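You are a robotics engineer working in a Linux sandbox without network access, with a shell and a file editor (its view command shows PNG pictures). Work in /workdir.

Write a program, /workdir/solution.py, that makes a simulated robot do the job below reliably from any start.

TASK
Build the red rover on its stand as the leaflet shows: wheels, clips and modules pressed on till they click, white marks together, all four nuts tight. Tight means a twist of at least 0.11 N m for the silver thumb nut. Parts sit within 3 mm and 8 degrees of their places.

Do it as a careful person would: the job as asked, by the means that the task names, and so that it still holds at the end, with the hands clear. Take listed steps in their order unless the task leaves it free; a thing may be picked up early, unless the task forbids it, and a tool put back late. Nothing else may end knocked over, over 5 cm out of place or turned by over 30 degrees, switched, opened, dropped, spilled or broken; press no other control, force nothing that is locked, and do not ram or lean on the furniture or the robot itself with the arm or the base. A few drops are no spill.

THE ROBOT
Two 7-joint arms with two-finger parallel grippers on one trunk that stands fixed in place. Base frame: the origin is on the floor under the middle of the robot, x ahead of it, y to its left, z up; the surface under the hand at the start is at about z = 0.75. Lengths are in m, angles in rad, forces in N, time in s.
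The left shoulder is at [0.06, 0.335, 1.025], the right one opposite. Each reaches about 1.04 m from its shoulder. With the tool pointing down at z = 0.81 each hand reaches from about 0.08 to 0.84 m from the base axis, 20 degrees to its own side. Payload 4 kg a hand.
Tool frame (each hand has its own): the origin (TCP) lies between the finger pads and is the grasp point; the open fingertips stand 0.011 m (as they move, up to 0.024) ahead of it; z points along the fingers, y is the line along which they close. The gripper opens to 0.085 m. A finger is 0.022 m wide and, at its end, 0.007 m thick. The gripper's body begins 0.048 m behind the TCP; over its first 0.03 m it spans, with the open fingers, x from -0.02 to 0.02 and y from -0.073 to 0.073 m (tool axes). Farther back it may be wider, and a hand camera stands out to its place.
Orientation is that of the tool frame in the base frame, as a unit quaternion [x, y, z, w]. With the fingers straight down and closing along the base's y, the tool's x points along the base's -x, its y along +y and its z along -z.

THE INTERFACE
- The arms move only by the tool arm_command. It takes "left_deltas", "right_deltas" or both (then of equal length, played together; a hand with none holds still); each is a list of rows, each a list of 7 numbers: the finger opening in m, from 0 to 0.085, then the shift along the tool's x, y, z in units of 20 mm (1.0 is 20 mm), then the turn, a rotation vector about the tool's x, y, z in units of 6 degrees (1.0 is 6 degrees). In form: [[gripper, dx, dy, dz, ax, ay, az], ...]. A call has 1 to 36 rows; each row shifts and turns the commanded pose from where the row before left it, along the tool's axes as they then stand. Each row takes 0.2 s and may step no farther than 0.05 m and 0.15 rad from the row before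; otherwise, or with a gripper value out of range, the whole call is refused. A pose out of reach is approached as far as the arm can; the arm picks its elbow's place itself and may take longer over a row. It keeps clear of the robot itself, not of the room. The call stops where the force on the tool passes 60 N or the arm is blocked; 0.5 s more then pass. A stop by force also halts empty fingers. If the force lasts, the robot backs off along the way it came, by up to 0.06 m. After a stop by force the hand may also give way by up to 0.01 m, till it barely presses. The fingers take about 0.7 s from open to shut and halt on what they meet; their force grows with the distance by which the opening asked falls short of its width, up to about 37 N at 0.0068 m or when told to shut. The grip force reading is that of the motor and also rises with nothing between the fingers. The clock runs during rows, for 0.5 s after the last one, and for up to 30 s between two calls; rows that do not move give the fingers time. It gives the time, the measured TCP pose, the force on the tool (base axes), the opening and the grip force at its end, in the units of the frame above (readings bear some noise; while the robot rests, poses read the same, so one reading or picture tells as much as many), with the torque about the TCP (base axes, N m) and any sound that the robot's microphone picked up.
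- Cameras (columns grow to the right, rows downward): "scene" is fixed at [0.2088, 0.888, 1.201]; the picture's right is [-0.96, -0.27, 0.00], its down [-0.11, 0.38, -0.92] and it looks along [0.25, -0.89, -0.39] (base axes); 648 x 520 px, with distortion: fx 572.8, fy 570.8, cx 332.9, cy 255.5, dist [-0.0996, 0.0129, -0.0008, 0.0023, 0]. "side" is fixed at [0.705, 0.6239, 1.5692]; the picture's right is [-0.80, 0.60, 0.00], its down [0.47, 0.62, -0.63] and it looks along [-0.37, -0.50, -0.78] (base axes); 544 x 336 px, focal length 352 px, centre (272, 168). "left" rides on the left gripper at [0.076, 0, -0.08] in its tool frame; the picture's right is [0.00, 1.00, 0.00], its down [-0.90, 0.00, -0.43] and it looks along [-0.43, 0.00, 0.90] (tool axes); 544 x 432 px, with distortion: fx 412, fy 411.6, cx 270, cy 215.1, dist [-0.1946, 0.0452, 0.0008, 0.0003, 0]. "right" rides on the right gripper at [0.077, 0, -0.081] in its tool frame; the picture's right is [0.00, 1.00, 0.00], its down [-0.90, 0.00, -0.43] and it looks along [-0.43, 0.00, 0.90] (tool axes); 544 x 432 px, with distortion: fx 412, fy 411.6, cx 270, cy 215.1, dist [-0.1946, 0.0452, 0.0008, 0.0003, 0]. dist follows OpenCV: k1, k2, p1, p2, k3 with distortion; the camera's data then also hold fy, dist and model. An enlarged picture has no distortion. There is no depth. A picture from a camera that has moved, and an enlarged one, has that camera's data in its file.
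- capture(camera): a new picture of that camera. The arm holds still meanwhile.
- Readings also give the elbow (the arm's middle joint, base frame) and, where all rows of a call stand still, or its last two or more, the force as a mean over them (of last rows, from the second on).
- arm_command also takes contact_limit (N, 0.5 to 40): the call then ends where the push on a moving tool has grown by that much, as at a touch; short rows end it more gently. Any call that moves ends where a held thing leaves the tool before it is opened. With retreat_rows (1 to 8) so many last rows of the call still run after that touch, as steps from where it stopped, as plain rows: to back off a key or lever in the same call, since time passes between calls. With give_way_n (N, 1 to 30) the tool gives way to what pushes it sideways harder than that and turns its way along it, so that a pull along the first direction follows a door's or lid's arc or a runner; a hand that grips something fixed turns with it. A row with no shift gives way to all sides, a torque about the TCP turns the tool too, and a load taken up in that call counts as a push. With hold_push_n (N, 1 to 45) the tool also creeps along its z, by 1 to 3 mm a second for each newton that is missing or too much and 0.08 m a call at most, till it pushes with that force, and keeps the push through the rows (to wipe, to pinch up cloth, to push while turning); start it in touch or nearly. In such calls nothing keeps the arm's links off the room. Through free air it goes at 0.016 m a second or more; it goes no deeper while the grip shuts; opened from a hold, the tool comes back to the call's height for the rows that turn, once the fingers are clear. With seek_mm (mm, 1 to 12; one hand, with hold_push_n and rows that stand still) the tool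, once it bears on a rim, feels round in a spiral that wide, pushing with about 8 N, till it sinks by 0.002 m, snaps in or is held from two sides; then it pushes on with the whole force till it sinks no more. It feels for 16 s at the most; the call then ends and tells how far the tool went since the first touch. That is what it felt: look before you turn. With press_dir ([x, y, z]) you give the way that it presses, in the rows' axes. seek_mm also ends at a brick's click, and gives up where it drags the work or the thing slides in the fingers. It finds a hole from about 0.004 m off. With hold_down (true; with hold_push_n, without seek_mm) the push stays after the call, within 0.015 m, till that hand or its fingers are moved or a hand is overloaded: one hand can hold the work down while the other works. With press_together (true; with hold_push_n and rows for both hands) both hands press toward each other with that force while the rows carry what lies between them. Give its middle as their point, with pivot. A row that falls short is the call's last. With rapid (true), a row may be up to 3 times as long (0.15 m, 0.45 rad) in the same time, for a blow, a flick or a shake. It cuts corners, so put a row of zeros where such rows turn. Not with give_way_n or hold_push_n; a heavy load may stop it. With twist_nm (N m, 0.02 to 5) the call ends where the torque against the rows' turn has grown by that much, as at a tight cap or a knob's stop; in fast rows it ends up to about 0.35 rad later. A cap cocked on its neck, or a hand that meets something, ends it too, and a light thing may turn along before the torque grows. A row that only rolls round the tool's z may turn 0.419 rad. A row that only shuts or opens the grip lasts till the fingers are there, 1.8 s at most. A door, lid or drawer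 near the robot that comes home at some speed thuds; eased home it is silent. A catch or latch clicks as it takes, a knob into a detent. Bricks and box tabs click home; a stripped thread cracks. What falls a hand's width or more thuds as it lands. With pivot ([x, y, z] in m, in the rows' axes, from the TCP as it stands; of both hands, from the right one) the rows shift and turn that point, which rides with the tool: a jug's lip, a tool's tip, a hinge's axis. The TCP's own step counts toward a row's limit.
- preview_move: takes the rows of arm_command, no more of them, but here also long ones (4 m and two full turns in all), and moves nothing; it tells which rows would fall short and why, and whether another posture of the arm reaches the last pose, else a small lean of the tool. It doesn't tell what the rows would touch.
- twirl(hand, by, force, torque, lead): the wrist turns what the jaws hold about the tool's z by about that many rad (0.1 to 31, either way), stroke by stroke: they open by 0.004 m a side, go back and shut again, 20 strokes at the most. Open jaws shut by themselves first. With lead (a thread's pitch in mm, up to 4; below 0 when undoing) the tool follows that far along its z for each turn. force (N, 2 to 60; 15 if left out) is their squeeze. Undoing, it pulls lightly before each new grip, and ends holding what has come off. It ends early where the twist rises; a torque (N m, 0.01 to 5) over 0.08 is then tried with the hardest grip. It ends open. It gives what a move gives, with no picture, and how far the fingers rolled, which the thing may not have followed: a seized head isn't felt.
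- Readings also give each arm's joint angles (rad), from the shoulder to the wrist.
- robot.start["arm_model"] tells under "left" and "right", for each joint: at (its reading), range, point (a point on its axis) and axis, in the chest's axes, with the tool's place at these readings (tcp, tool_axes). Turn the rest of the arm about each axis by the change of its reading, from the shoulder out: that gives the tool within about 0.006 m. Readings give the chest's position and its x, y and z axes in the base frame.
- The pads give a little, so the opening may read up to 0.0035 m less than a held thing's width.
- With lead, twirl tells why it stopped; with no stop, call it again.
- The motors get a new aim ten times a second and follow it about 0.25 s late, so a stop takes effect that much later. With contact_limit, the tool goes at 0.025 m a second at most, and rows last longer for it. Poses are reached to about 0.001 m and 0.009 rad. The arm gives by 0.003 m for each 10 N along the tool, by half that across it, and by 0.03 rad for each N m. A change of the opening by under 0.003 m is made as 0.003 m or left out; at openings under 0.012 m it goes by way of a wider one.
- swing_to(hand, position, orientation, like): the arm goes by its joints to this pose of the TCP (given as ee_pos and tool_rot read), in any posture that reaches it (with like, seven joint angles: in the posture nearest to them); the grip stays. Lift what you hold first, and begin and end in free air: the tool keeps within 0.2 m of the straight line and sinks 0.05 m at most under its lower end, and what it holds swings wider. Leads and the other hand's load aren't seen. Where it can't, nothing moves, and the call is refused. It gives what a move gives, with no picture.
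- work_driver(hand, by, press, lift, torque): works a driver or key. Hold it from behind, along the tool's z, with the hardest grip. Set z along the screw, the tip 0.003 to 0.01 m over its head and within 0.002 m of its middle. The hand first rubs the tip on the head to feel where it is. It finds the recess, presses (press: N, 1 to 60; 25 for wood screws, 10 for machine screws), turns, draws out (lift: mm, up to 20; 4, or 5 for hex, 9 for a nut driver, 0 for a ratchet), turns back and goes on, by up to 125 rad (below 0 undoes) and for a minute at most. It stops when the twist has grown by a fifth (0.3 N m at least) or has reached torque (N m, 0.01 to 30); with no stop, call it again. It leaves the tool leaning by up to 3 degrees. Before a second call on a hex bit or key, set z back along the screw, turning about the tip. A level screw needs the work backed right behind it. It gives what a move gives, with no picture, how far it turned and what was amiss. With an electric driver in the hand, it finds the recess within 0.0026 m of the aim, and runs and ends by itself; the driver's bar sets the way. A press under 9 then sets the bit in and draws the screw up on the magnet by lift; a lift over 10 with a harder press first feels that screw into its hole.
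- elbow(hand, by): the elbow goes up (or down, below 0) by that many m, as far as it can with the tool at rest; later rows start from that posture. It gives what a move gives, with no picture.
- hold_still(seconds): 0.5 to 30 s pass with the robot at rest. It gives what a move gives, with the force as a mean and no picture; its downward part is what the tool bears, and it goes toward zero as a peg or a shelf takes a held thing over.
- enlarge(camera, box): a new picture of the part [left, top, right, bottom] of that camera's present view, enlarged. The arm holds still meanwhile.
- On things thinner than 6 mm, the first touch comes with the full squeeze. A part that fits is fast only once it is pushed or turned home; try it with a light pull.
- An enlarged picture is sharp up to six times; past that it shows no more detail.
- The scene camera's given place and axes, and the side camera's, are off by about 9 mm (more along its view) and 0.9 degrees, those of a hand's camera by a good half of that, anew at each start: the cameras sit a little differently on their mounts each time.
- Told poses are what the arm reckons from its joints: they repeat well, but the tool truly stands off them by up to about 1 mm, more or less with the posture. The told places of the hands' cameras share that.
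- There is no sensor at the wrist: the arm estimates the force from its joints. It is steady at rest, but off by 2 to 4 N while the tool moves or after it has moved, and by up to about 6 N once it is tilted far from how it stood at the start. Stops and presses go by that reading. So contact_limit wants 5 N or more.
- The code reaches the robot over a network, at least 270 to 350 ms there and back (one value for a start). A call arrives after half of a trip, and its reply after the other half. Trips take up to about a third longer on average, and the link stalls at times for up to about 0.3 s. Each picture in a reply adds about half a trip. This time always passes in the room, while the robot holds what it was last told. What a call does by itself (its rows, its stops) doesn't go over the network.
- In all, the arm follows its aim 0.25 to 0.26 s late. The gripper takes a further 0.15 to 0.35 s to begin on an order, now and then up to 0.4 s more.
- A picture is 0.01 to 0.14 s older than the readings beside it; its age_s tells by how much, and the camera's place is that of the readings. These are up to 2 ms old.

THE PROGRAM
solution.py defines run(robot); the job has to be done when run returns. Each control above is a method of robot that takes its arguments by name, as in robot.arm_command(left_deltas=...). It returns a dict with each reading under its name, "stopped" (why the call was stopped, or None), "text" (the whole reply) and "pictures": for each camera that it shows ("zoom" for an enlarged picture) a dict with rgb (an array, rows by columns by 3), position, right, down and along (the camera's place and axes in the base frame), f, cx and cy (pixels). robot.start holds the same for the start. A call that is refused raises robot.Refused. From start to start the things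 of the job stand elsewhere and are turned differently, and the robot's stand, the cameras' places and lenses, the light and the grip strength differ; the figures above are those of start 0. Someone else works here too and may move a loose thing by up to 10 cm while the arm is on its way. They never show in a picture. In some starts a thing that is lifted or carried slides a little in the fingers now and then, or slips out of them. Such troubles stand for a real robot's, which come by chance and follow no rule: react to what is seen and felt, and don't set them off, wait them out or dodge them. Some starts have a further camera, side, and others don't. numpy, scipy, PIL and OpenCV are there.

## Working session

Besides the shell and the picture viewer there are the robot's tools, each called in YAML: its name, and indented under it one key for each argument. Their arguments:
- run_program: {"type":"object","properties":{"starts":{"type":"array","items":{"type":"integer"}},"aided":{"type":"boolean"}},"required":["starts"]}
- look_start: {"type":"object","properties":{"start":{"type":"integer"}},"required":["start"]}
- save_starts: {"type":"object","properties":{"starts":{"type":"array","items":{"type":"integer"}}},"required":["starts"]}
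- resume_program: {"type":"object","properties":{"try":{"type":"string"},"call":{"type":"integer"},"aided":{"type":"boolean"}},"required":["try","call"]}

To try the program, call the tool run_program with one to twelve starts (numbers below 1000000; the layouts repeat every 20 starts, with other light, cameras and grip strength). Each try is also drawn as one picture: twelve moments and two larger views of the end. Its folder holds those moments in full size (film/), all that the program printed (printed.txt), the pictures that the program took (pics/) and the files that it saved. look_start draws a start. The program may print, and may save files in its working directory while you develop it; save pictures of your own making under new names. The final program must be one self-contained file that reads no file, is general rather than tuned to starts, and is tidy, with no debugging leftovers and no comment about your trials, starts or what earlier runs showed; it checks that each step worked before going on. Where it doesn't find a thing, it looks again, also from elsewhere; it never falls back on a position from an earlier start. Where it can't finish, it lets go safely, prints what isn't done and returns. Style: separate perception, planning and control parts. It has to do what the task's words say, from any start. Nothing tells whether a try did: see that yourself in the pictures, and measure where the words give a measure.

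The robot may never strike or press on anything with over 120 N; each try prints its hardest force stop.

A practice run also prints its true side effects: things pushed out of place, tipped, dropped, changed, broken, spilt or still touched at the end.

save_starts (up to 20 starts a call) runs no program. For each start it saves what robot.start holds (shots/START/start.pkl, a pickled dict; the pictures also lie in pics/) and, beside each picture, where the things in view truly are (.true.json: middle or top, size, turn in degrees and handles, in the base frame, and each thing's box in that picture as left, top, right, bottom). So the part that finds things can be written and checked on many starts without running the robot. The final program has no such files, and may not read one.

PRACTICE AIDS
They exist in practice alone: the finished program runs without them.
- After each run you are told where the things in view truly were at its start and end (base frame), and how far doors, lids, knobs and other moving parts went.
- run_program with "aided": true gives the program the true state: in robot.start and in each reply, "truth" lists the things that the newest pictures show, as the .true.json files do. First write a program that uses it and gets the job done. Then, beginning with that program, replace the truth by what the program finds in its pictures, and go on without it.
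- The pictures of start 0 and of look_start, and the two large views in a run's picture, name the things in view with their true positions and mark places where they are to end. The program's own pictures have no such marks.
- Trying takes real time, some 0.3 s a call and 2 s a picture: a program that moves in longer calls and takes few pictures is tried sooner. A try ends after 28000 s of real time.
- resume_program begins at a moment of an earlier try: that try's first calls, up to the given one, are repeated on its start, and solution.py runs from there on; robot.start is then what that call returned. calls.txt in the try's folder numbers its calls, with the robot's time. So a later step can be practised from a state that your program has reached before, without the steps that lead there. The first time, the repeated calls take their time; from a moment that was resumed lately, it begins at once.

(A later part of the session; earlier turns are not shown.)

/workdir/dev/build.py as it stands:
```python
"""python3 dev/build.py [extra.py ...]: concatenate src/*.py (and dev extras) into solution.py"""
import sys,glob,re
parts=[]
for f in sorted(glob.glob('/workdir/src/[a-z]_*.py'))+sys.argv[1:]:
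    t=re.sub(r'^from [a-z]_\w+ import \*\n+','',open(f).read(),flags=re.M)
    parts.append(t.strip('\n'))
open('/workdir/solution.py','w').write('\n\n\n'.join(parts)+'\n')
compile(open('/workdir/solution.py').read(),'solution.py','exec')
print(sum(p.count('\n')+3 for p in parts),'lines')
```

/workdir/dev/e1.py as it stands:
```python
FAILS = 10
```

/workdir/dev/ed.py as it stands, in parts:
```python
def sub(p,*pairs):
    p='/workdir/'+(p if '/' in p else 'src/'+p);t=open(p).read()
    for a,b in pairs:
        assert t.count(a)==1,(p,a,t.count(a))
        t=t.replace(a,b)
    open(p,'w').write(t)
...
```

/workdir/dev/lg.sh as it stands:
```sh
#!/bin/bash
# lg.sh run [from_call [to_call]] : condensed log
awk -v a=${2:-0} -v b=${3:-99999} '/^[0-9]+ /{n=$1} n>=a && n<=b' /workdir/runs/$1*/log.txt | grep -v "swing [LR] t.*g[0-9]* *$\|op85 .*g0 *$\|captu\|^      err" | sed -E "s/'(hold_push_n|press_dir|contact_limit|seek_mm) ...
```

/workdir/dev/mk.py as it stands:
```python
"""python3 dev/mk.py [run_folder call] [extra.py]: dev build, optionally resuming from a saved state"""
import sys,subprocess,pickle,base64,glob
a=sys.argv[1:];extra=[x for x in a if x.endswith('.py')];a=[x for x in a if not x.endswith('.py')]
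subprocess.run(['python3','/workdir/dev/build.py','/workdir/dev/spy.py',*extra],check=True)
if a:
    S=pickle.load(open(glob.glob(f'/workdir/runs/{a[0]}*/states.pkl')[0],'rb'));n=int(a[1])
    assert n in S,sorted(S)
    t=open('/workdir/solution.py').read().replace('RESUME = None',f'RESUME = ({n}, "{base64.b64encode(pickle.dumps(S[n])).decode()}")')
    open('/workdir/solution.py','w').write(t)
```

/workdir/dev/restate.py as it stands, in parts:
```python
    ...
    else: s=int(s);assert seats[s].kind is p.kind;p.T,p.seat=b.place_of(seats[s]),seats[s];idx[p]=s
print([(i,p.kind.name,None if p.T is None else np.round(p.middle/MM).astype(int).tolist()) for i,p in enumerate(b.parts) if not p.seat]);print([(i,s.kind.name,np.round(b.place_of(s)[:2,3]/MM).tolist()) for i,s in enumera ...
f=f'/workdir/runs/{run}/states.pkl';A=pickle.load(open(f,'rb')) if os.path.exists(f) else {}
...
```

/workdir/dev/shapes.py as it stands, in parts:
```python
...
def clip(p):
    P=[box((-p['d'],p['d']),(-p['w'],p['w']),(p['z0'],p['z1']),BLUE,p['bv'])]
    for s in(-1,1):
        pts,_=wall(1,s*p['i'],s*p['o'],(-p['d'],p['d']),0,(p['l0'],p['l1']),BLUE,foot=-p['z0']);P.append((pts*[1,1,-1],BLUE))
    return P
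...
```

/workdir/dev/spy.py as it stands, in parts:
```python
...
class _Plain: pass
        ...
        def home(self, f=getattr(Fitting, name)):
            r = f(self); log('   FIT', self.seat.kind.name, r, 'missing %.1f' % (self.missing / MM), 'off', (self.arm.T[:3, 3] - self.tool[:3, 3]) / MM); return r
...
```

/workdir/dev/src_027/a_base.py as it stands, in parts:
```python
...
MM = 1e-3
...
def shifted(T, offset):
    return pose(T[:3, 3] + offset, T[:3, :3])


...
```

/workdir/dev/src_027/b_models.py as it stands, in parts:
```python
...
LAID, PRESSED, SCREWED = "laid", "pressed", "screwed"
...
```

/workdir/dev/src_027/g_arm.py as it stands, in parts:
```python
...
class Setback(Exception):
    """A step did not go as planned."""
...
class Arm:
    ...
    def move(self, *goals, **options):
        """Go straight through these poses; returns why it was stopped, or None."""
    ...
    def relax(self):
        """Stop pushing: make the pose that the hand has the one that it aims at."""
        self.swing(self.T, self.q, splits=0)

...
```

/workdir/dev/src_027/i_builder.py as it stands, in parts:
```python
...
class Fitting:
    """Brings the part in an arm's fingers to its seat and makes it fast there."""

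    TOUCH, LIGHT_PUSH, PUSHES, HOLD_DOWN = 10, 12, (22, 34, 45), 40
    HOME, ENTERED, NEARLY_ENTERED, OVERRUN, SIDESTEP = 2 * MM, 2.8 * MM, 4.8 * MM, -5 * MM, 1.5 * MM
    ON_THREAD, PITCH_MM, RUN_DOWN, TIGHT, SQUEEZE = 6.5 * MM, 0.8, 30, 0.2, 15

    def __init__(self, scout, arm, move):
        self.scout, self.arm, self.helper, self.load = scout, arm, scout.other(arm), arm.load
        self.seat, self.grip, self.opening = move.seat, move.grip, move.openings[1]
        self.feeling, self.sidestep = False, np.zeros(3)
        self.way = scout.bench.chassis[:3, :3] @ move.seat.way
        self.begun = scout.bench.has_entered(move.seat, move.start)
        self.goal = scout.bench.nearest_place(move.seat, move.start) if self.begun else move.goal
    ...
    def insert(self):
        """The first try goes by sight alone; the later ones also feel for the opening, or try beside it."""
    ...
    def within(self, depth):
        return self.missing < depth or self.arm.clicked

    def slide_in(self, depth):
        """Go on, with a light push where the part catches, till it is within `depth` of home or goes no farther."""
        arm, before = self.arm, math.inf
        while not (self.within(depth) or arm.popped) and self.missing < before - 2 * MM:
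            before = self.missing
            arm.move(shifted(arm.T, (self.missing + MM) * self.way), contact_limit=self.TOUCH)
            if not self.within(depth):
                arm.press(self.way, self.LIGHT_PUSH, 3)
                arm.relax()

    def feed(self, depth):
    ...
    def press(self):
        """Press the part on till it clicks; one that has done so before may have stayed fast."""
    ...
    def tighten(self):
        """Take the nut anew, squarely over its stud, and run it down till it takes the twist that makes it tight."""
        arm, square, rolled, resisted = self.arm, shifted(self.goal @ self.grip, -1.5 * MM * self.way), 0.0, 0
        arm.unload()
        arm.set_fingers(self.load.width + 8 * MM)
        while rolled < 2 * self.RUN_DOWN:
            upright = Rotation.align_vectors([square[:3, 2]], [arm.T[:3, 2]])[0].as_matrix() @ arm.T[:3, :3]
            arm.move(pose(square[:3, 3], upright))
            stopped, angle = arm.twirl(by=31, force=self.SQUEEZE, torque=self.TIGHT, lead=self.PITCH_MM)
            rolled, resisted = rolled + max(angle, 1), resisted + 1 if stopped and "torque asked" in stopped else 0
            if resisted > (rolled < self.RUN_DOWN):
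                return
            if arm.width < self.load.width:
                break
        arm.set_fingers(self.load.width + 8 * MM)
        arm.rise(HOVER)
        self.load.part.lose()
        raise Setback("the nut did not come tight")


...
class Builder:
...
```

```bash
cd /workdir; cat dev/ed.py; python3 - <<'E'
import sys; sys.path.insert(0,'dev')
from ed import *
p='/workdir/src/i_builder.py'
sub(p,
("""    ON_THREAD, PITCH_MM,""","""    LAST_STRETCH = 9 * MM
    ON_THREAD, PITCH_MM,"""),
("""            arm.move(shifted(arm.T, (self.missing + MM) * self.way), contact_limit=self.TOUCH)
            if not self.within(depth):
                arm.press(self.way, self.LIGHT_PUSH, 3)
                arm.relax()
""","""            arm.move(*self.way_in(), contact_limit=self.TOUCH)
            if self.missing > depth:
                arm.press(self.way, self.LIGHT_PUSH, 3)
                arm.relax()

    def way_in(self):
        \"\"\"Poses till just past home. A part that clicks ends in short steps: a hand overruns a touch and comes back.\"\"\"
        count = int(np.clip(self.missing, 0, self.LAST_STRETCH) / MM) if self.seat.fixing == PRESSED else 0
        return [shifted(self.arm.T, (self.missing - left * MM) * self.way) for left in range(count - 1, -2, -1)]
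"""),
("""        raise Setback("the nut did not come tight")""","""        raise Setback(f"the nut did not come tight ({stopped or 'it turns freely'})")"""))
E
sed -i 's/print(\[(i,s.kind.name,np.round(b.place_of(s)\[:2,3\]\/MM).tolist()) for i,s in enumerate(seats)\]\[:6\])/print([(i,s.kind.name,np.round(b.place_of(s)[:2,3]\/MM).tolist()) for i,s in enumerate(seats[:6])])/' dev/restate.py
awk 'length>120' src/*.py; sed -n '205,228p' runs/027_start124/calls.txt; cd dev; export OMP_NUM_THREADS=1; python3 restate.py 027_start124 237 0:4 1:5 3:10; sed -n '/^def seen_in_seat/,/^def seen_seat/p' ../src/d_search.py; sed -n '/^class Bench/,/^class Terrain/p' ../src/d_search.py
```

```text
def sub(p,*pairs):
    p='/workdir/'+(p if '/' in p else 'src/'+p);t=open(p).read()
    for a,b in pairs:
        assert t.count(a)==1,(p,a,t.count(a))
        t=t.replace(a,b)
    open(p,'w').write(t)
def between(p,a,b,new):
    p='/workdir/'+(p if '/' in p else 'src/'+p);t=open(p).read();assert t.count(a)==1,(a,t.count(a));i=t.index(a);j=t.index(b,i+1) if b else len(t)
    open(p,'w').write(t[:i]+new+t[j:])
205 600.4 s arm_command
206 603.1 s swing_to
207 604.2 s arm_command
208 605.5 s hold_still
209 605.8 s capture
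210 607.4 s arm_command
211 608.8 s hold_still
212 609.1 s capture
213 610.6 s arm_command
214 612.5 s arm_command
215 614.5 s arm_command
216 615.6 s swing_to
217 617.0 s arm_command
218 618.3 s arm_command
219 620.4 s arm_command
220 621.7 s hold_still
221 622.0 s capture
222 638.9 s swing_to
223 640.2 s hold_still
224 640.5 s capture
225 642.8 s arm_command
226 643.9 s arm_command
227 646.8 s arm_command
228 648.4 s arm_command
right [ 0.1    1.046 -0.3  ] [410.084  19.594 780.562]
left [-0.1    0.146  0.7  ] [410.092  19.869 780.31 ]
[(0, 'deck', [433, -408, 774]), (1, 'wheel', [504, 236, 766]), (2, 'wheel', [340, -131, 766]), (3, 'battery', [321, 246, 766]), (6, 'controller', [415, -180, 764]), (7, 'line sensor', [253, 134, 761]), (8, 'sonar', [350, -210, 764]), (9, 'beacon', [517, -227, 765]), (11, 'clip', [273, -24, 766]), (12, 'spacer', [455, 482, 771]), (13, 'spacer', [512, 430, 776]), (14, 'spacer', [413, 278, 776]), (15, 'spacer', [604, 343, 771]), (16, 'nut', [281, 458, 758]), (17, 'nut', [522, 329, 762]), (18, 'nut', [408, 418, 762]), (19, 'nut', [325, 377, 762])]
[(0, 'motor', [444.0, 66.0]), (1, 'motor', [444.0, -26.0]), (2, 'clip', [446.0, 66.0]), (3, 'clip', [446.0, -26.0]), (4, 'wheel', [465.0, 86.0]), (5, 'wheel', [465.0, -46.0])]
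def seen_in_seat(seat, views, bench, others, raised=0.0):
    """Fit a part to the views in its seat, or so far out of it: (support, pose)."""
    start = shifted(bench.place_of(seat), -raised * bench.chassis[:3, :3] @ seat.way)
    T = fit_pose(seat.kind.solid, start, views, spread(MM, 0.02), 2.5 * MM, others)
    return joint_support(seat.kind.shaded, T, views, others), T


def slide_of(solid, T, views, others):
    """The level motion by which a solid has left T, if the views clearly show one."""
    fitted, prior = T, spread([0.005, 0.005, 0.8 * MM], [0.002, 0.002, 0.006])
    for reach in (7 * MM, 2 * MM):
        fitted = fit_pose(solid, fitted, views, prior, reach, others, most=600)
    motion = pose(fitted[:3, 3] * (1, 1, 0), rot(wrap(heading(fitted) - heading(T)) * Z)) @ pose(T[:3, 3] * (-1, -1, 0))
    slid = np.linalg.norm(apply(motion @ T, solid.vertices) - apply(T, solid.vertices), axis=1).max()
    clear = joint_support(solid, fitted, views, others) > max(BELIEVED, joint_support(solid, T, views, others) + 0.08)
    return motion if clear and slid > 2 * MM else np.eye(4)


def tray_motion(views, bench):
    solid, T = bench.top()
    return slide_of(solid, T, views, [(other, where) for other, where in bench.things() if other is not solid])


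def seen_seat(seat, goal, view, bench, in_hand):
class Bench:
    """What is known to stand on the bench, and where."""

    def __init__(self, chassis):
        self.chassis = self.tray = chassis
        self.leaflet = None
        self.parts = [Part(kind) for kind, count in KIT.items() for _ in range(count)]
        self.letdowns = []

    def ground(self, points):
        """The height of the tray's floor or the bench under these points."""
        local = np.abs(apply(inv(self.tray), points)[..., :2])
        return self.tray[2, 3] + MM * np.where((local < np.array(TRAY_HALF) * MM).all(-1), TRAY_LEVEL, BENCH_LEVEL)

    def fixtures(self):
        return [(CHASSIS, self.chassis), *((solid, self.tray) for solid in TRAY),
                *([] if self.leaflet is None else [(LEAFLET, self.leaflet)]),
                *((part.kind.solid, part.T) for part in self.parts if part.seat)]

    def loose(self, but=None):
        return [part for part in self.parts if part.T is not None and not part.seat and part is not but]

    def things(self, but=None):
        """All solids but the given part's, as (solid, pose) pairs."""
        everything = self.fixtures() + [(part.kind.solid, part.T) for part in self.loose()]
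        return [(solid, T) for solid, T in everything if but is None or T is not but.T]

    def tall_things(self):
        return [(solid, T) for solid, T in self.things() if solid not in TRAY]

    def top(self):
        """The rover's uppermost plate, as a (solid, pose) pair."""
        decks = [(DECK.solid, part.T) for part in self.parts if part.seat and part.kind is DECK]
        return decks[0] if decks else (CHASSIS, self.chassis)

    def shift_tray(self, motion):
        """Move the tray with all that is on it."""
        for part in self.parts:
            if part.seat or (part.T is not None and self.off_tray(part.middle) == 0):
                part.T = motion @ part.T
        self.chassis = self.tray = motion @ self.chassis

    def off_tray(self, point):
        return np.linalg.norm(np.maximum(np.abs(apply(inv(self.tray), point)[:2]) - np.array(TRAY_HALF) * MM, 0))

    def doubt(self, kind, T):
        """How much less a find counts for lying far out, or where and as such a part was wrongly taken to lie."""
        middle = apply(T, kind.solid.middle)
        errors = [other for sort, other in self.letdowns
                  if sort is kind and np.linalg.norm(middle - apply(other, kind.solid.middle)) < 0.012]
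        return (0.12 * ramp(self.off_tray(middle), 0.09, 0.2) + (apply(inv(self.tray), middle)[0] > BENCH_FRONT * MM)
                + sum(0.04 + 0.08 * (kind.tipped(T, other) < 0.3) for other in errors))

    def filling(self, seat):
        return next((part for part in self.parts if part.seat is seat), None)

    def place_of(self, seat):
        """The pose that a part is to have in this seat."""
        base = self.filling(seat.on).T @ inv(seat.on.T) if seat.on else self.chassis
        return base @ seat.T

    def nearest_place(self, seat, T):
        """Of the part's like turns in this seat, the one that is nearest to T."""
        return min(self.place_of(seat) @ seat.kind.twins, key=lambda place: gap_between(place, T)[1])

    def has_entered(self, seat, T):
        """Whether a part at T stands in this seat, if only some of the way."""
        place, way = self.nearest_place(seat, T), self.chassis[:3, :3] @ seat.way
        rest = place[:3, 3] - T[:3, 3]
        return (np.linalg.norm(cross(rest, way)) < 4 * MM and rest @ way < seat.depth + MM
                and gap_between(place, T)[1] < 0.35)

    def lattice(self, step, level=None):
        """Points all over the place where parts may lie, on the ground or at a given height."""
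        xs, ys = np.arange(-0.35 + step / 2, 0.19, step), np.arange(-0.595 + step / 2, 0.595, step)
        points = apply(self.tray, np.stack(np.meshgrid(xs, ys, 0, indexing="ij"), -1)[:, :, 0])
        points[..., 2] = self.ground(points) if level is None else level
        return points

    def lies_level(self, kind, T):
        """The pose laid flat on the ground, if nothing is near that could prop the part up; else None."""
        rest = min(kind.rests, key=lambda rest: kind.tipped(T, rest))
        up = min((rest @ twin for twin in kind.twins), key=lambda R: -R[2, :3] @ T[2, :3])[2, :3]
        if not kind.fold and abs(up[2]) < 0.99:
            up = np.r_[unit(T[2, :2] + 1e-9) * np.linalg.norm(up[:2]), up[2]]
        R = Rotation.align_vectors([Z], [T[:3, :3] @ up])[0].as_matrix() @ T[:3, :3]
        middle = apply(T, kind.solid.middle)
        flat = pose(middle - R @ kind.solid.middle, R)
        flat[2, 3] += self.ground(middle) - apply(flat, kind.solid.vertices)[:, 2].min()
        lifted = shifted(flat, 0.5 * MM * Z)
        propped = np.ptp(self.ground(apply(flat, kind.solid.vertices))) > 0 or any(
            clearance(kind.solid, lifted, solid, where, MM) < 0.5 * MM for solid, where in self.fixtures())
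        return None if propped or kind.tipped(T, rest) > 0.2 or abs(flat[2, 3] - T[2, 3]) > 0.005 else flat


class Terrain:Traceback (most recent call last):
  File "<stdin>", line 4, in <module>
  File "/workdir/dev/ed.py", line 2, in sub
    p='/workdir/'+(p if '/' in p else 'src/'+p);t=open(p).read()
                                                  ~~~~^^^
FileNotFoundError: [Errno 2] No such file or directory: '/workdir//workdir/src/i_builder.py'
```

```bash
cd /workdir; export OMP_NUM_THREADS=1; python3 - <<'E'
import sys; sys.path.insert(0,'dev')
from ed import *
sub('i_builder.py',
("""    ON_THREAD, PITCH_MM,""","""    LAST_STRETCH = 9 * MM
    ON_THREAD, PITCH_MM,"""),
("""            arm.move(shifted(arm.T, (self.missing + MM) * self.way), contact_limit=self.TOUCH)
            if not self.within(depth):
                arm.press(self.way, self.LIGHT_PUSH, 3)
                arm.relax()
""","""            arm.move(*self.way_in(), contact_limit=self.TOUCH)
            if self.missing > depth:
                arm.press(self.way, self.LIGHT_PUSH, 3)
                arm.relax()

    def way_in(self):
        \"\"\"Poses till just past home; short steps keep a click from coming in the overrun that the hand takes back.\"\"\"
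        count = int(np.clip(self.missing, 0, self.LAST_STRETCH) / MM) if self.seat.fixing == PRESSED else 0
        return [shifted(self.arm.T, (self.missing - left * MM) * self.way) for left in range(count - 1, -2, -1)]
"""),
("""        raise Setback("the nut did not come tight")""","""        raise Setback(f"the nut did not come tight ({stopped or 'it turns freely'})")"""))
E
awk 'length>120' src/*.py; cat > dev/e4.py <<'E'
FAILS = 4
def _short_steps(f=leaflet_steps):
    steps = f(); return steps
_build = Builder.build
def _b(self):
    self.steps = self.steps[:3] + [self.steps[3][:1]]; return _build(self)
Builder.build = _b
E
cd dev; python3 restate.py 027_start124 237 0:4 1:5 2:10 '?:11' | tail -2; cd ..; python3 dev/mk.py dev/e1.py; cd dev; timeout 300 python3 smoke.py 3 0.1 | tail -5; cd ..; python3 dev/mk.py 027_start124 237 dev/e4.py; ls runs/027_start124/pics | sed -n '40,60p'
```

```text
[(0, 'deck', [433, -408, 774]), (1, 'wheel', [504, 236, 766]), (2, 'wheel', [340, -131, 766]), (3, 'battery', [321, 246, 766]), (6, 'controller', [415, -180, 764]), (7, 'line sensor', [253, 134, 761]), (8, 'sonar', [350, -210, 764]), (9, 'beacon', [517, -227, 765]), (11, 'clip', None), (12, 'spacer', [455, 482, 771]), (13, 'spacer', [512, 430, 776]), (14, 'spacer', [413, 278, 776]), (15, 'spacer', [604, 343, 771]), (16, 'nut', [281, 458, 758]), (17, 'nut', [522, 329, 762]), (18, 'nut', [408, 418, 762]), (19, 'nut', [325, 377, 762])]
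[(0, 'motor', [444.0, 66.0]), (1, 'motor', [444.0, -26.0]), (2, 'clip', [446.0, 66.0]), (3, 'clip', [446.0, -26.0]), (4, 'wheel', [465.0, 86.0]), (5, 'wheel', [465.0, -46.0])]
2847 lines
2853 lines
066_left.png
069_left.json
069_left.png
073_left.json
073_left.png
077_left.json
077_left.png
081_left.json
081_left.png
084_left.json
084_left.png
089_right.json
089_right.png
101_right.json
101_right.png
104_right.json
104_right.png
108_right.json
108_right.png
112_right.json
112_right.png
Traceback (most recent call last):
  File "/workdir/dev/smoke.py", line 6, in <module>
    st=pickle.load(open(f'/workdir/shots/{n%20}/start.pkl','rb'));F=pickle.load(open(f'/workdir/dev/seen{n}.pkl','rb'))
                                                                                ~~~~^^^^^^^^^^^^^^^^^^^^^^^^^^^^^^^^^^
FileNotFoundError: [Errno 2] No such file or directory: '/workdir/dev/seen3.pkl'
```

resume_program:
  try: "027_start124"
  call: 237

```text
start 124: the program ran to its end; ended at 1237 s after 205 calls; force stops 0; side effects: none; picture: runs/031_start124/film.png
truly, at the start (base frame, m): gear motor middle [0.487, -0.122, 0.775], turned -123.0 degrees; gear motor middle [0.437, 0.134, 0.775], turned -93.0 degrees; rover battery middle [0.321, 0.247, 0.766], turned -148.0 degrees; deck spacer middle [0.413, 0.278, 0.776], turned -13.0 degrees; deck spacer middle [0.455, 0.482, 0.771], turned -23.0 degrees; deck spacer middle [0.512, 0.429, 0.776], turned 58.0 degrees; deck spacer middle [0.605, 0.342, 0.771], turned 98.0 degrees; rover deck middle [0.433, -0.407, 0.773], turned 137.0 degrees; drive wheel middle [0.34, -0.13, 0.766], turned -90.0 degrees; drive wheel middle [0.504, 0.236, 0.766], turned -149.0 degrees; motor clip middle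 [0.273, -0.023, 0.766], turned 99.0 degrees; motor clip middle [0.426, 0.204, 0.761], turned 129.0 degrees; silver thumb nut middle [0.325, 0.378, 0.762], turned -165.0 degrees; silver thumb nut middle [0.28, 0.458, 0.757], turned 174.0 degrees; silver thumb nut middle [0.408, 0.418, 0.762], turned -154.0 degrees; silver thumb nut middle [0.521, 0.329, 0.762], turned -68.0 degrees
truly, at the end (base frame, m): gear motor middle [0.445, 0.076, 0.792], turned -180.0 degrees; gear motor middle [0.445, -0.036, 0.792], turned 180.0 degrees; rover battery middle [0.322, 0.247, 0.766], turned -148.0 degrees; deck spacer middle [0.414, 0.278, 0.776], turned -13.0 degrees; deck spacer middle [0.455, 0.482, 0.771], turned -23.0 degrees; deck spacer middle [0.513, 0.429, 0.776], turned 58.0 degrees; deck spacer middle [0.605, 0.342, 0.771], turned 98.0 degrees; rover deck middle [0.433, -0.407, 0.773], turned 137.0 degrees; drive wheel middle [0.466, -0.057, 0.792], turned 0.0 degrees; drive wheel middle [0.466, 0.097, 0.791], turned 177.0 degrees; motor clip middle [0.447, 0.066, 0.795], turned -180.0 degrees; motor clip middle [0.447, -0.026, 0.795], turned 2.0 degrees; silver thumb nut middle [0.326, 0.378, 0.762], turned -165.0 degrees; silver thumb nut middle [0.28, 0.458, 0.757], turned 174.0 degrees; silver thumb nut middle [0.409, 0.418, 0.762], turned -154.0 degrees; silver thumb nut middle [0.522, 0.329, 0.762], turned -68.0 degrees
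The rover is built.
```

```bash
cd /workdir; W=190 dev/lg.sh 031_start124 | grep -v "^   \(sight\|seat\|held\)" | head -120
```

```text
 inspect clip 0.10 [ 0.2 -0.1 -0.2 0.9 -1.8 -1.3]
 find clip near 0s
 find clip any near 0s
 find clip any near ROVER | 0.38 [448.9 67. 821. ] up[ 0.3 -0.1 -0.9] | 0.14 [433.2 67.5 818.2] up[ 0.1 -0. 1. ] 9s
 close clip 4 0.29 [445.8 65.7 818.1] up [ 0. -0. -1.] 40s
 find clip | 0.57 [365. 519.7 764.2] up[ 0. -0. 1.] | 0.18 [357.2 522.5 756.2] up[ 1. -0. 0.] 1s
 find clip any | 0.64 [364.7 520.3 762.9] up[-0. -1. -0.] | 0.28 [ 411.1 -199. 769.2] up[-0. -0. -1.] 2s
 find clip any near ROVER | 0.21 [445.3 67.1 818.6] up[ 0.1 0.1 -1. ] | 0.16 [435.5 66.3 806.9] up[0.7 0.1 0.7] 10s
 close clip 4 0.63 [364.8 519.7 762.9] up [-0. -1. 0.] 10s
=== clip seat [-36. 46. 0.] L cost 4.6 w12 open[24. 20.] 45v>45^ from [350.8 519.7 762.9] to [446.1 -26.4 780.5] (0s)
 sight clip 0.74 [ 0.2 -0.3 0.1 -0.6 0.2 0.4]
314 L x1 op24 d[0. 0. 0.] t973 p[394.6 519.6 861.9] F[-1.7 0.6 -1.2] w24.0 g0 
315 L x1 op24 d[17.6 -0.1 17.7] t974 p[394.1 520. 836.8] F[-1.8 -0.4 -1.4] w24.0 g0 
316 L x2 op24 d[35.4 0.5 35.1] t977 p[393.8 519.6 787.1] F[-2.1 -0.9 -1.8] w24.0 g0 {contact_limit: 8.0} 
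317 L x1 op0 d[0. 0. 0.] t978 p[394.6 519.2 787.1] F[-0.9 0.4 -2.2] w12.0 g46 
318 L x2 op0 d[-53.2 0.4 -52.9] t980 p[394.6 519.1 862.8] F[-2.6 -0.9 -1.3] w12.0 g46 
 held clip 0.68 tool axes [ -0. -0.3 0. -2.7 3.9 -10.4]
 seat [-0.4 -0.2 0.1 0.7 0.4 -1.9]
323 L x2 op0 d[-20.5 1.1 21.7] t991 p[445.6 -2. 849.7] F[-1.7 0.8 1.3] w12.0 g46 
 held clip 0.70 tool axes [-0. -0. -0. 1.5 -1.4 -2.3]
 seat [ 0.4 -0.2 -0.1 0.2 -0.1 0.2]
326 L x10 op0 d[-18.9 0.2 19.3] t997 p[445.6 -2.8 826.1] F[-1.6 2. 7.7] w12.0 g47 {contact_limit: 10.0} 
327 L x6 op0 d[0. 0. 0.] t999 p[445.7 -0.9 824.9] F[-1.9 5.2 23.9] w12.0 g47 {hold_push_n: 22.0, } 
328 L x6 op0 d[0. 0. 0.] t1001 p[446. -0.6 823.4] F[-1.4 4.6 36.1] w12.0 g47 {hold_push_n: 34.0, } 
329 L x6 op0 d[0. 0. 0.] t1003 p[445.9 -0.7 822.9] F[-2.5 6.2 49.2] w12.0 g46 {hold_push_n: 45.0, } 
331 L x1 op20 d[0. 0. 0.] t1006 p[446.6 -0.7 823.3] F[-1.8 -0.6 1.1] w20.0 g0 
332 L x2 op20 d[ 32.6 -1.3 -31. ] t1007 p[445.8 -0.7 867.9] F[-1.7 1.4 -0.1] w20.0 g0 
333 L x1 op0 d[0. 0. 0.] t1009 p[445.9 -0.8 867.7] F[-1.7 1.4 0.2] w0.0 g38 
334 L x1 op0 d[-11.5 1. 30.1] t1011 p[445.4 -15.2 839. ] F[-3.3 1.3 -0.1] w0.0 g38 {contact_limit: 10.0} 
335 L x1 op0 d[-6.4 0. 5.4] t1012 p[446.1 -14.3 834.4] F[-5.3 1.9 7.5] w0.0 g37 {contact_limit: 10.0} 
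336 L x6 op0 d[0. 0. 0.] t1014 p[445.2 -14.5 833. ] F[-5. 3.1 23.3] w0.0 g37 {hold_push_n: 22.0, } heard: snap
 FIT clip True missing 2.9 off [-0.4 0.2 2.9]
338 L x2 op0 d[ 55.1 -2.8 -50.8] t1016 p[444.7 -14.8 907.9] F[-1. 1.1 -0.2] w0.0 g38 
 inspect clip 0.70 [-0.1 -0.5 0.1 5. -0.7 9.8]
=== wheel seat [-55. -66. 11.2] L cost 1.8 w56 open[68.2 64.2] 45^>45v from [504.4 235.9 755.1] to [465. 85.7 791.8] (1s)
 sight wheel 0.84 [-0.3 -0.6 0.1 -0.6 -0.7 27.1]
346 L x1 op68 d[0. 0. 0.] t1040 p[499.5 227.8 856.5] F[-2.7 0.5 1. ] w68.0 g0 
347 L x1 op68 d[-18.3 0.7 17.2] t1042 p[499.9 226.8 830.9] F[-3.9 -0.7 1. ] w68.0 g0 
348 L x2 op68 d[-35.1 -0. 34.9] t1044 p[499.3 226.4 781.3] F[-2.7 -0.6 0.4] w68.0 g0 {contact_limit: 8.0} 
349 L x1 op0 d[0. 0. 0.] t1047 p[499.7 226.9 781.6] F[-2.2 -0.3 0.9] w56.0 g46 
350 L x3 op0 d[ 70.1 -0.1 -71.3] t1048 p[499.7 226.1 882.1] F[-5.2 0.3 1. ] w56.0 g47 
353 L x2 op0 d[36.1 -0.1 35.6] t1057 p[464.4 125.9 830.8] F[-1. 1.2 -0.5] w56.0 g46 
354 R x1 op0 d[0. 0. 0.] t1060 p[ 299.7 -550.2 1099.9] F[-0.3 1.3 0.2] w0.0 g38 
 holder z [ 0. 2.6 -9.7] x [10. -0. -0.] gap 72
356 R x2 op0 d[ 0.6 15. 57.2] t1066 p[463.3 13.2 819.3] F[0.6 0.4 0.1] w0.0 g37 
357 R x1 op0 d[-1.3 4.5 18. ] t1067 p[461.2 13.8 805. ] F[-0.4 -0.5 6.6] w0.0 g38 {contact_limit: 10.0} 
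358 R x8 op0 d[0. 0. 0.] t1070 p[461.1 13.9 804.7] F[ -7.2 -14.2 40.1] w0.0 g38 {hold_push_n: 40.0, , 'hold_down': 1.0} 
 held wheel 0.69 tool axes [ 0.1 -0.1 -0. -0.5 -5.1 -3.1]
 seat [ 0.2 -0.1 0.5 0. 0.2 -0. ]
361 L x2 op0 d[20.7 1.2 20.6] t1073 p[465.1 126.1 801.8] F[-1.2 0.8 0.9] w56.0 g46 
 held wheel 0.68 tool axes [ 0. -0. -0.1 1.5 -2.9 -1.6]
 seat [ 0. -0. 0. -0. -0. -0.]
364 L x10 op0 d[-10.5 -0. 10.5] t1078 p[465.7 113. 801.9] F[-1.4 3.7 -0.3] w56.0 g46 {contact_limit: 10.0} 
365 L x6 op0 d[0. 0. 0.] t1080 p[465.8 111.6 802.5] F[-5.7 21.2 3.4] w56.0 g46 {hold_push_n: 22.0, } heard: snap
 FIT wheel True missing -0.4 off [ 0.1 -0.4 0.7]
368 R x2 op0 d[ 0.3 -19.3 -72.5] t1084 p[460.5 14. 879.6] F[0.9 1.2 0. ] w0.0 g38 
370 L x1 op64 d[0. 0. 0.] t1090 p[465.8 111.8 802.6] F[-1.4 0.7 0.1] w64.8 g0 
371 L x2 op64 d[-52.5 0.2 -53.6] t1091 p[465.9 111.8 877.6] F[-0.8 1.1 0.4] w64.8 g0 
 inspect wheel 0.64 [ 0.7 0. 0.1 -29.1 2.5 -1.5]
=== wheel seat [-55. 66. 11.2] R cost 1.8 w56 open[68.2 64.2] 45v>45^ from [ 340.2 -130.8 755. ] to [465.2 -46.3 791.7] (0s)
 sight wheel 0.78 [ 0.5 0.5 0.2 -0.5 -1.5 37.7]
380 R x1 op68 d[0. 0. 0.] t1109 p[ 349.9 -133.1 856.8] F[ 0. 0.9 -0.5] w68.4 g0 
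381 R x1 op68 d[18. -0.9 17.6] t1110 p[ 350.6 -132.3 831.4] F[0.3 0. 0.3] w68.4 g0 
382 R x2 op68 d[35.1 -0.2 35.3] t1113 p[ 350. -132.2 781.3] F[ 0.6 1.3 -0.7] w68.4 g0 {contact_limit: 8.0} 
383 R x1 op0 d[0. 0. 0.] t1115 p[ 350.1 -132.3 781.5] F[ 0.8 1.4 -0.7] w55.6 g46 
384 R x3 op0 d[-70.6 0. -70.9] t1117 p[ 350. -132.6 881.9] F[ 0.8 1.1 -1.2] w55.6 g46 
386 R x2 op0 d[-35.3 -0.2 35.3] t1128 p[464.9 -86.9 831.3] F[ 1.7 -1.2 0.5] w55.6 g46 
387 L x1 op0 d[0. 0. 0.] t1130 p[ 300. 550.3 1099.5] F[-2.8 0.6 -0.4] w0.0 g27 
 holder z [ 0. -2.6 -9.7] x [10. -0. 0.] gap 65
389 L x2 op0 d[ -0.1 -15.2 57.4] t1135 p[461.5 26.6 818.5] F[-2.7 -0.3 0.4] w0.0 g27 
390 L x1 op0 d[ 0.7 -4.3 17.5] t1137 p[462.4 25.1 805. ] F[-4.8 1.6 7.6] w0.0 g27 {contact_limit: 10.0} 
391 L x8 op0 d[0. 0. 0.] t1139 p[462.2 25.1 804.7] F[-10.5 13.1 40.4] w0.0 g27 {hold_push_n: 40.0, , 'hold_down': 1.0} 
 held wheel 0.60 tool axes [ 0. 0. 0. 1.6 3.6 -1.2]
 seat [-0.4 -0.4 0.1 -0.1 -0.2 0.3]
394 R x2 op0 d[-21.8 0.6 21.2] t1143 p[466.2 -87.3 801.1] F[ 1.4 -0.3 1.4] w55.6 g47 
 held wheel 0.59 tool axes [ 0. 0. -0. 0.5 1.1 -0.7]
 seat [ 0.4 -0.1 0.1 -0.3 0.3 -0.5]
397 R x1 op0 d[ 0.3 -1. -0.3] t1147 p[465.4 -86.9 801.5] F[0.5 0.3 0.6] w55.6 g47 
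398 R x10 op0 d[10.4 -0.1 10.3] t1150 p[464.7 -74.4 802.1] F[ 2. -2.9 0.4] w55.6 g46 {contact_limit: 10.0} 
399 R x6 op0 d[0. 0. 0.] t1152 p[465.9 -73.3 802.2] F[ -2. -21.4 5.9] w55.6 g47 {hold_push_n: 22.0, } 
400 R x6 op0 d[0. 0. 0.] t1154 p[466.4 -71.8 802.4] F[ -5.1 -33.9 10.2] w55.6 g46 {hold_push_n: 34.0, } heard: snap
 FIT wheel True missing -0.9 off [1.2 0.9 0.9]
403 L x2 op0 d[ 0.4 18.9 -72.6] t1157 p[461.9 25.4 879.8] F[-1.4 0. -1.2] w0.0 g26 
405 R x1 op64 d[0. 0. 0.] t1164 p[465.7 -72.1 802.4] F[0.7 0. 0.5] w64.4 g0 
406 R x2 op64 d[ 51.5 -0.1 -54.5] t1166 p[465.7 -72.2 877.7] F[ 1.2 0. -0.1] w64.4 g0 
 inspect wheel 0.61 [ 0.7 -0. 0.1 9.4 1. 2.3]
=== line sensor seat [82. 0. 0.] R cost 2.0 w16 open[28. 24.] 1>0 from [253.6 133.8 751.8] to [328.1 19.5 780.6] (1s)
 sight line sensor 0.54 [ 0.9 0.1 -0.3 5.3 32.1 -0.6]
415 R x1 op28 d[0. 0. 0.] t1184 p[252.3 133.8 861.2] F[-0.2 0.4 0.4] w28.0 g0 
416 R x1 op28 d[ 0.8 1.5 25.5] t1185 p[254.4 134.4 835.5] F[-0.8 0.9 -0.3] w28.0 g0 
417 R x2 op28 d[-0.1 1. 49.7] t1188 p[254.5 133.7 786.2] F[-0.7 0.2 0.2] w28.0 g0 {contact_limit: 8.0} 
418 R x1 op0 d[0. 0. 0.] t1190 p[254.4 133.5 786.4] F[-0.5 0.1 0.5] w16.0 g47 
419 R x3 op0 d[ -0.5 -0.8 -100. ] t1191 p[254.8 133.2 886.4] F[ 0.7 1. -0.6] w16.0 g47 
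421 R x1 op0 d[ 0.7 -0.3 31.4] t1195 p[327.4 19.2 855.2] F[-0.4 0.2 0.9] w16.0 g46 
 holder z [-4.3 -1.4 -8.9] x [-0.3 9.9 -1.4] gap 62
423 L x2 op0 d[ 9. 26. 52.8] t1201 p[473. 23.9 817.2] F[-3.9 0.7 0.9] w0.0 g27 
424 L x1 op0 d[ 2.1 7.5 16.8] t1203 p[472.2 23.5 805.6] F[-3.3 -0.5 1.5] w0.0 g27 {contact_limit: 10.0} stopped in row 1: TOUCH 
425 L x8 op0 d[0. 0. 0.] t1206 p[472.2 23.4 805.2] F[-5.5 1.6 41.9] w0.0 g27 {hold_push_n: 40.0, , 'hold_down': 1.0} 
 held line sensor 0.53 tool axes [-0.1 -0. 0.1 0.9 -2.1 0.5]
 seat [1.3 0.4 0.6 0.9 0.2 0.2]
428 R x2 op0 d[-0.2 2.4 29.6] t1209 p[329.4 19. 825.5] F[ 0.6 0.9 -0.2] w16.0 g47 
 held line sensor 0.52 tool axes [-0. 0. 0.1 1.8 2.1 1.2]
 seat [-0.1 -0.3 0.2 -0. 0.2 0.1]
431 R x10 op0 d[-0. -0. 10.5] t1214 p[329.4 19.6 818.3] F[-0.7 1.6 5.2] w16.0 g47 {contact_limit: 10.0} 
432 R x6 op0 d[0. 0. 0.] t1216 p[329.1 19.2 817.2] F[-1.3 -0.8 22.4] w16.0 g47 {hold_push_n: 22.0, } heard: snap
 FIT line sensor True missing 0.8 off [-0.1 0.1 0.8]
435 L x2 op0 d[-11.3 -32.2 -66.8] t1220 p[472.4 23.3 880.5] F[-1.6 1.4 -3.1] w0.0 g27 
437 R x1 op24 d[0. 0. 0.] t1226 p[329.2 19.3 817.3] F[ 0.7 1.3 -0.8] w23.6 g0 
438 R x2 op24 d[ 0.3 0.1 -75. ] t1227 p[329. 19.1 892.8] F[-0.8 0.6 -0.1] w23.6 g0 
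 inspect line sensor 0.64 [ 1. -0.4 0.3 -0.5 9.2 -0.1]
## The rover is built.
real 866 s, cpu 85 s, rss 239
```

```bash
cd /workdir; for r in runs/027_*; do echo -n "$r: "; awk '{t=$2; if($4=="twirl") printf "%s%d(%.0f)", ($1-p==2?"+":" | "), $1, t-l; if($4=="twirl") p=$1; l=t} END{print ""}' $r/calls.txt; done; grep -h "twirl" runs/02[0-3]*/log.txt | cut -c1-420 | sed -E 's/\{.*\}//' | awk 'NR%9==1' | head -14; grep -h "twirl" runs/02[0-3]*/log.txt | sed -E 's/.*\} //; s/[-0-9.]+/N/g' | sort | uniq -c | sort -rn | cut -c1-330
```

```text
runs/027_start120:  | 532(63)+534(72)+536(39) | 568(60)+570(71)+572(52) | 595(72)+597(72)+599(40) | 631(60)+633(73)+635(52)
runs/027_start121:  | 484(73)+486(72)+488(39) | 511(72)+513(72)+515(39) | 548(60)+550(71)+552(52) | 582(61)+584(71)+586(52)
runs/027_start122:  | 539(63)+541(71)+543(40) | 575(60)+577(71)+579(52) | 612(64)+614(71)+616(49) | 639(63)+641(72)+643(48)
runs/027_start123:  | 515(64)+517(72)+519(38) | 543(72)+545(72)+547(40) | 579(60)+581(72)+583(52) | 613(73)+615(72)+617(38)
runs/027_start124: 
runs/027_start125:  | 559(60)+561(72)+563(51) | 597(59)+599(72)+601(52) | 643(62)+645(72)+647(49) | 687(63)+689(72)+691(39)
runs/027_start131:  | 538(61)+540(72)+542(50) | 573(62)+575(72)+577(50) | 600(61)+602(71)+604(51) | 645(62)+647(72)+649(50)
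runs/027_start132:  | 484(62)+486(71)+488(50) | 513(62)+515(72)+517(50) | 550(62)+552(73)+554(48) | 587(63)+589(73)+591(51)
runs/027_start134:  | 543(72)+545(72)+547(39) | 575(62)+577(71)+579(51) | 618(63)+620(72)+622(40) | 664(62)+666(71)+668(51)
runs/027_start135:  | 559(66)+561(72)+563(36) | 597(72)+599(72)+601(39) | 640(62)+642(71)+644(49) | 684(62)+686(71)+688(48)
runs/027_start136:  | 706(62)+708(71)+710(50) | 758(66)+760(60)+762(49) | 785(62)+787(71)+789(49) | 819(63)+821(71)+823(48)
runs/027_start137:  | 532(62)+534(72)+536(39) | 559(27)+561(15) | 592(62)+594(72)+596(49) | 627(64)+629(72)+631(49) | 645(12)+647(3) | 669(12)+671(12) | 793(64)+795(72)+797(38)
541 twirl L t1712 p[375.4  18.8 856.8] F[ 0.7 -3.3 -1.3] w32.8 g0   fingers rolled: 13.963 / strokes: 5
580 twirl L t1661 p[549.1 -84.  857.6] F[-1.2 -1.4 -0.4] w32.5 g0   fingers rolled: 16.232 / strokes: 6
525 twirl L t1277 p[497.5 -33.8 860.1] F[-0.9 -1.3  0.1] w32.3 g0   fingers rolled: 15.01 / strokes: 6
656 twirl L t2078 p[ 326.  -128.9  858.7] F[-1.9  1.3 -2.2] w32.3 g0   fingers rolled: 15.533 / strokes: 6
736 twirl R t2099 p[ 427.4 -230.2  858.1] F[-1.   1.   0.4] w32.5 g0   fingers rolled: 17.977 / strokes: 6
559 twirl R t1530 p[ 427.3 -134.5  858.4] F[ 0.2  0.7 -1.2] w32.8 g0   fingers rolled: 14.312 / strokes: 6
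569 twirl L t1369 p[ 497.8 -133.   859.8] F[-0.5 -0.2  0.6] w32.8 g0   fingers rolled: 16.232 / strokes: 6
674 twirl R t2092 p[ 326.5 -228.9  857.2] F[2.7 0.6 0.1] w32.4 g0   fingers rolled: 17.977 / strokes: 6
602 twirl L t1852 p[325.6  18.5 854.8] F[-0.6  1.4 -0.6] w31.8 g0   fingers rolled: 14.137 / strokes: 6
538 twirl L t1464 p[376.1  19.4 857.6] F[-1.3  0.5  0.7] w32.9 g0   fingers rolled: 15.01 / strokes: 6
474 twirl L t1121 p[497.3  68.2 859.5] F[-0.8 -0.8 -0.4] w32.3 g0   fingers rolled: 15.882 / strokes: 6
590 twirl L t1851 p[498.6 -27.8 859.3] F[-0.3  0.3 -0.9] w32.3 g0   fingers rolled: 15.708 / strokes: 6
     68  fingers rolled: N / strokes: N
     34 the twist at the wrist rose to the torque asked for fingers rolled: N / strokes: N / stopped: the twist at the wrist rose to the torque asked for
```

```bash
cd /workdir; export OMP_NUM_THREADS=1; python3 dev/mk.py dev/e1.py; (cd dev && timeout 280 python3 smoke.py 9 0.1 2>&1 | tail -12); python3 dev/build.py; python3 -m pyflakes solution.py 2>&1 | head; diff dev/solution_027.py solution.py
```

```text
2847 lines
The rover is built.
2712 lines
python3.13: No module named pyflakes
2303a2304
>     LAST_STRETCH = 9 * MM
2414,2415c2415,2416
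<             arm.move(shifted(arm.T, (self.missing + MM) * self.way), contact_limit=self.TOUCH)
<             if not self.within(depth):
---
>             arm.move(*self.way_in(), contact_limit=self.TOUCH)
>             if self.missing > depth:
2418a2420,2424
>     def way_in(self):
>         """Poses till just past home; short steps keep a click from coming in the overrun that the hand takes back."""
>         count = int(np.clip(self.missing, 0, self.LAST_STRETCH) / MM) if self.seat.fixing == PRESSED else 0
>         return [shifted(self.arm.T, (self.missing - left * MM) * self.way) for left in range(count - 1, -2, -1)]
> 
2499c2505
<         raise Setback("the nut did not come tight")
---
>         raise Setback(f"the nut did not come tight ({stopped or 'it turns freely'})")
```

```bash
cd /workdir; cp solution.py dev/solution_032.py; cp -r src dev/src_032; grep -c "RESUME\|SPY\|log(" solution.py
```

```text
1
```

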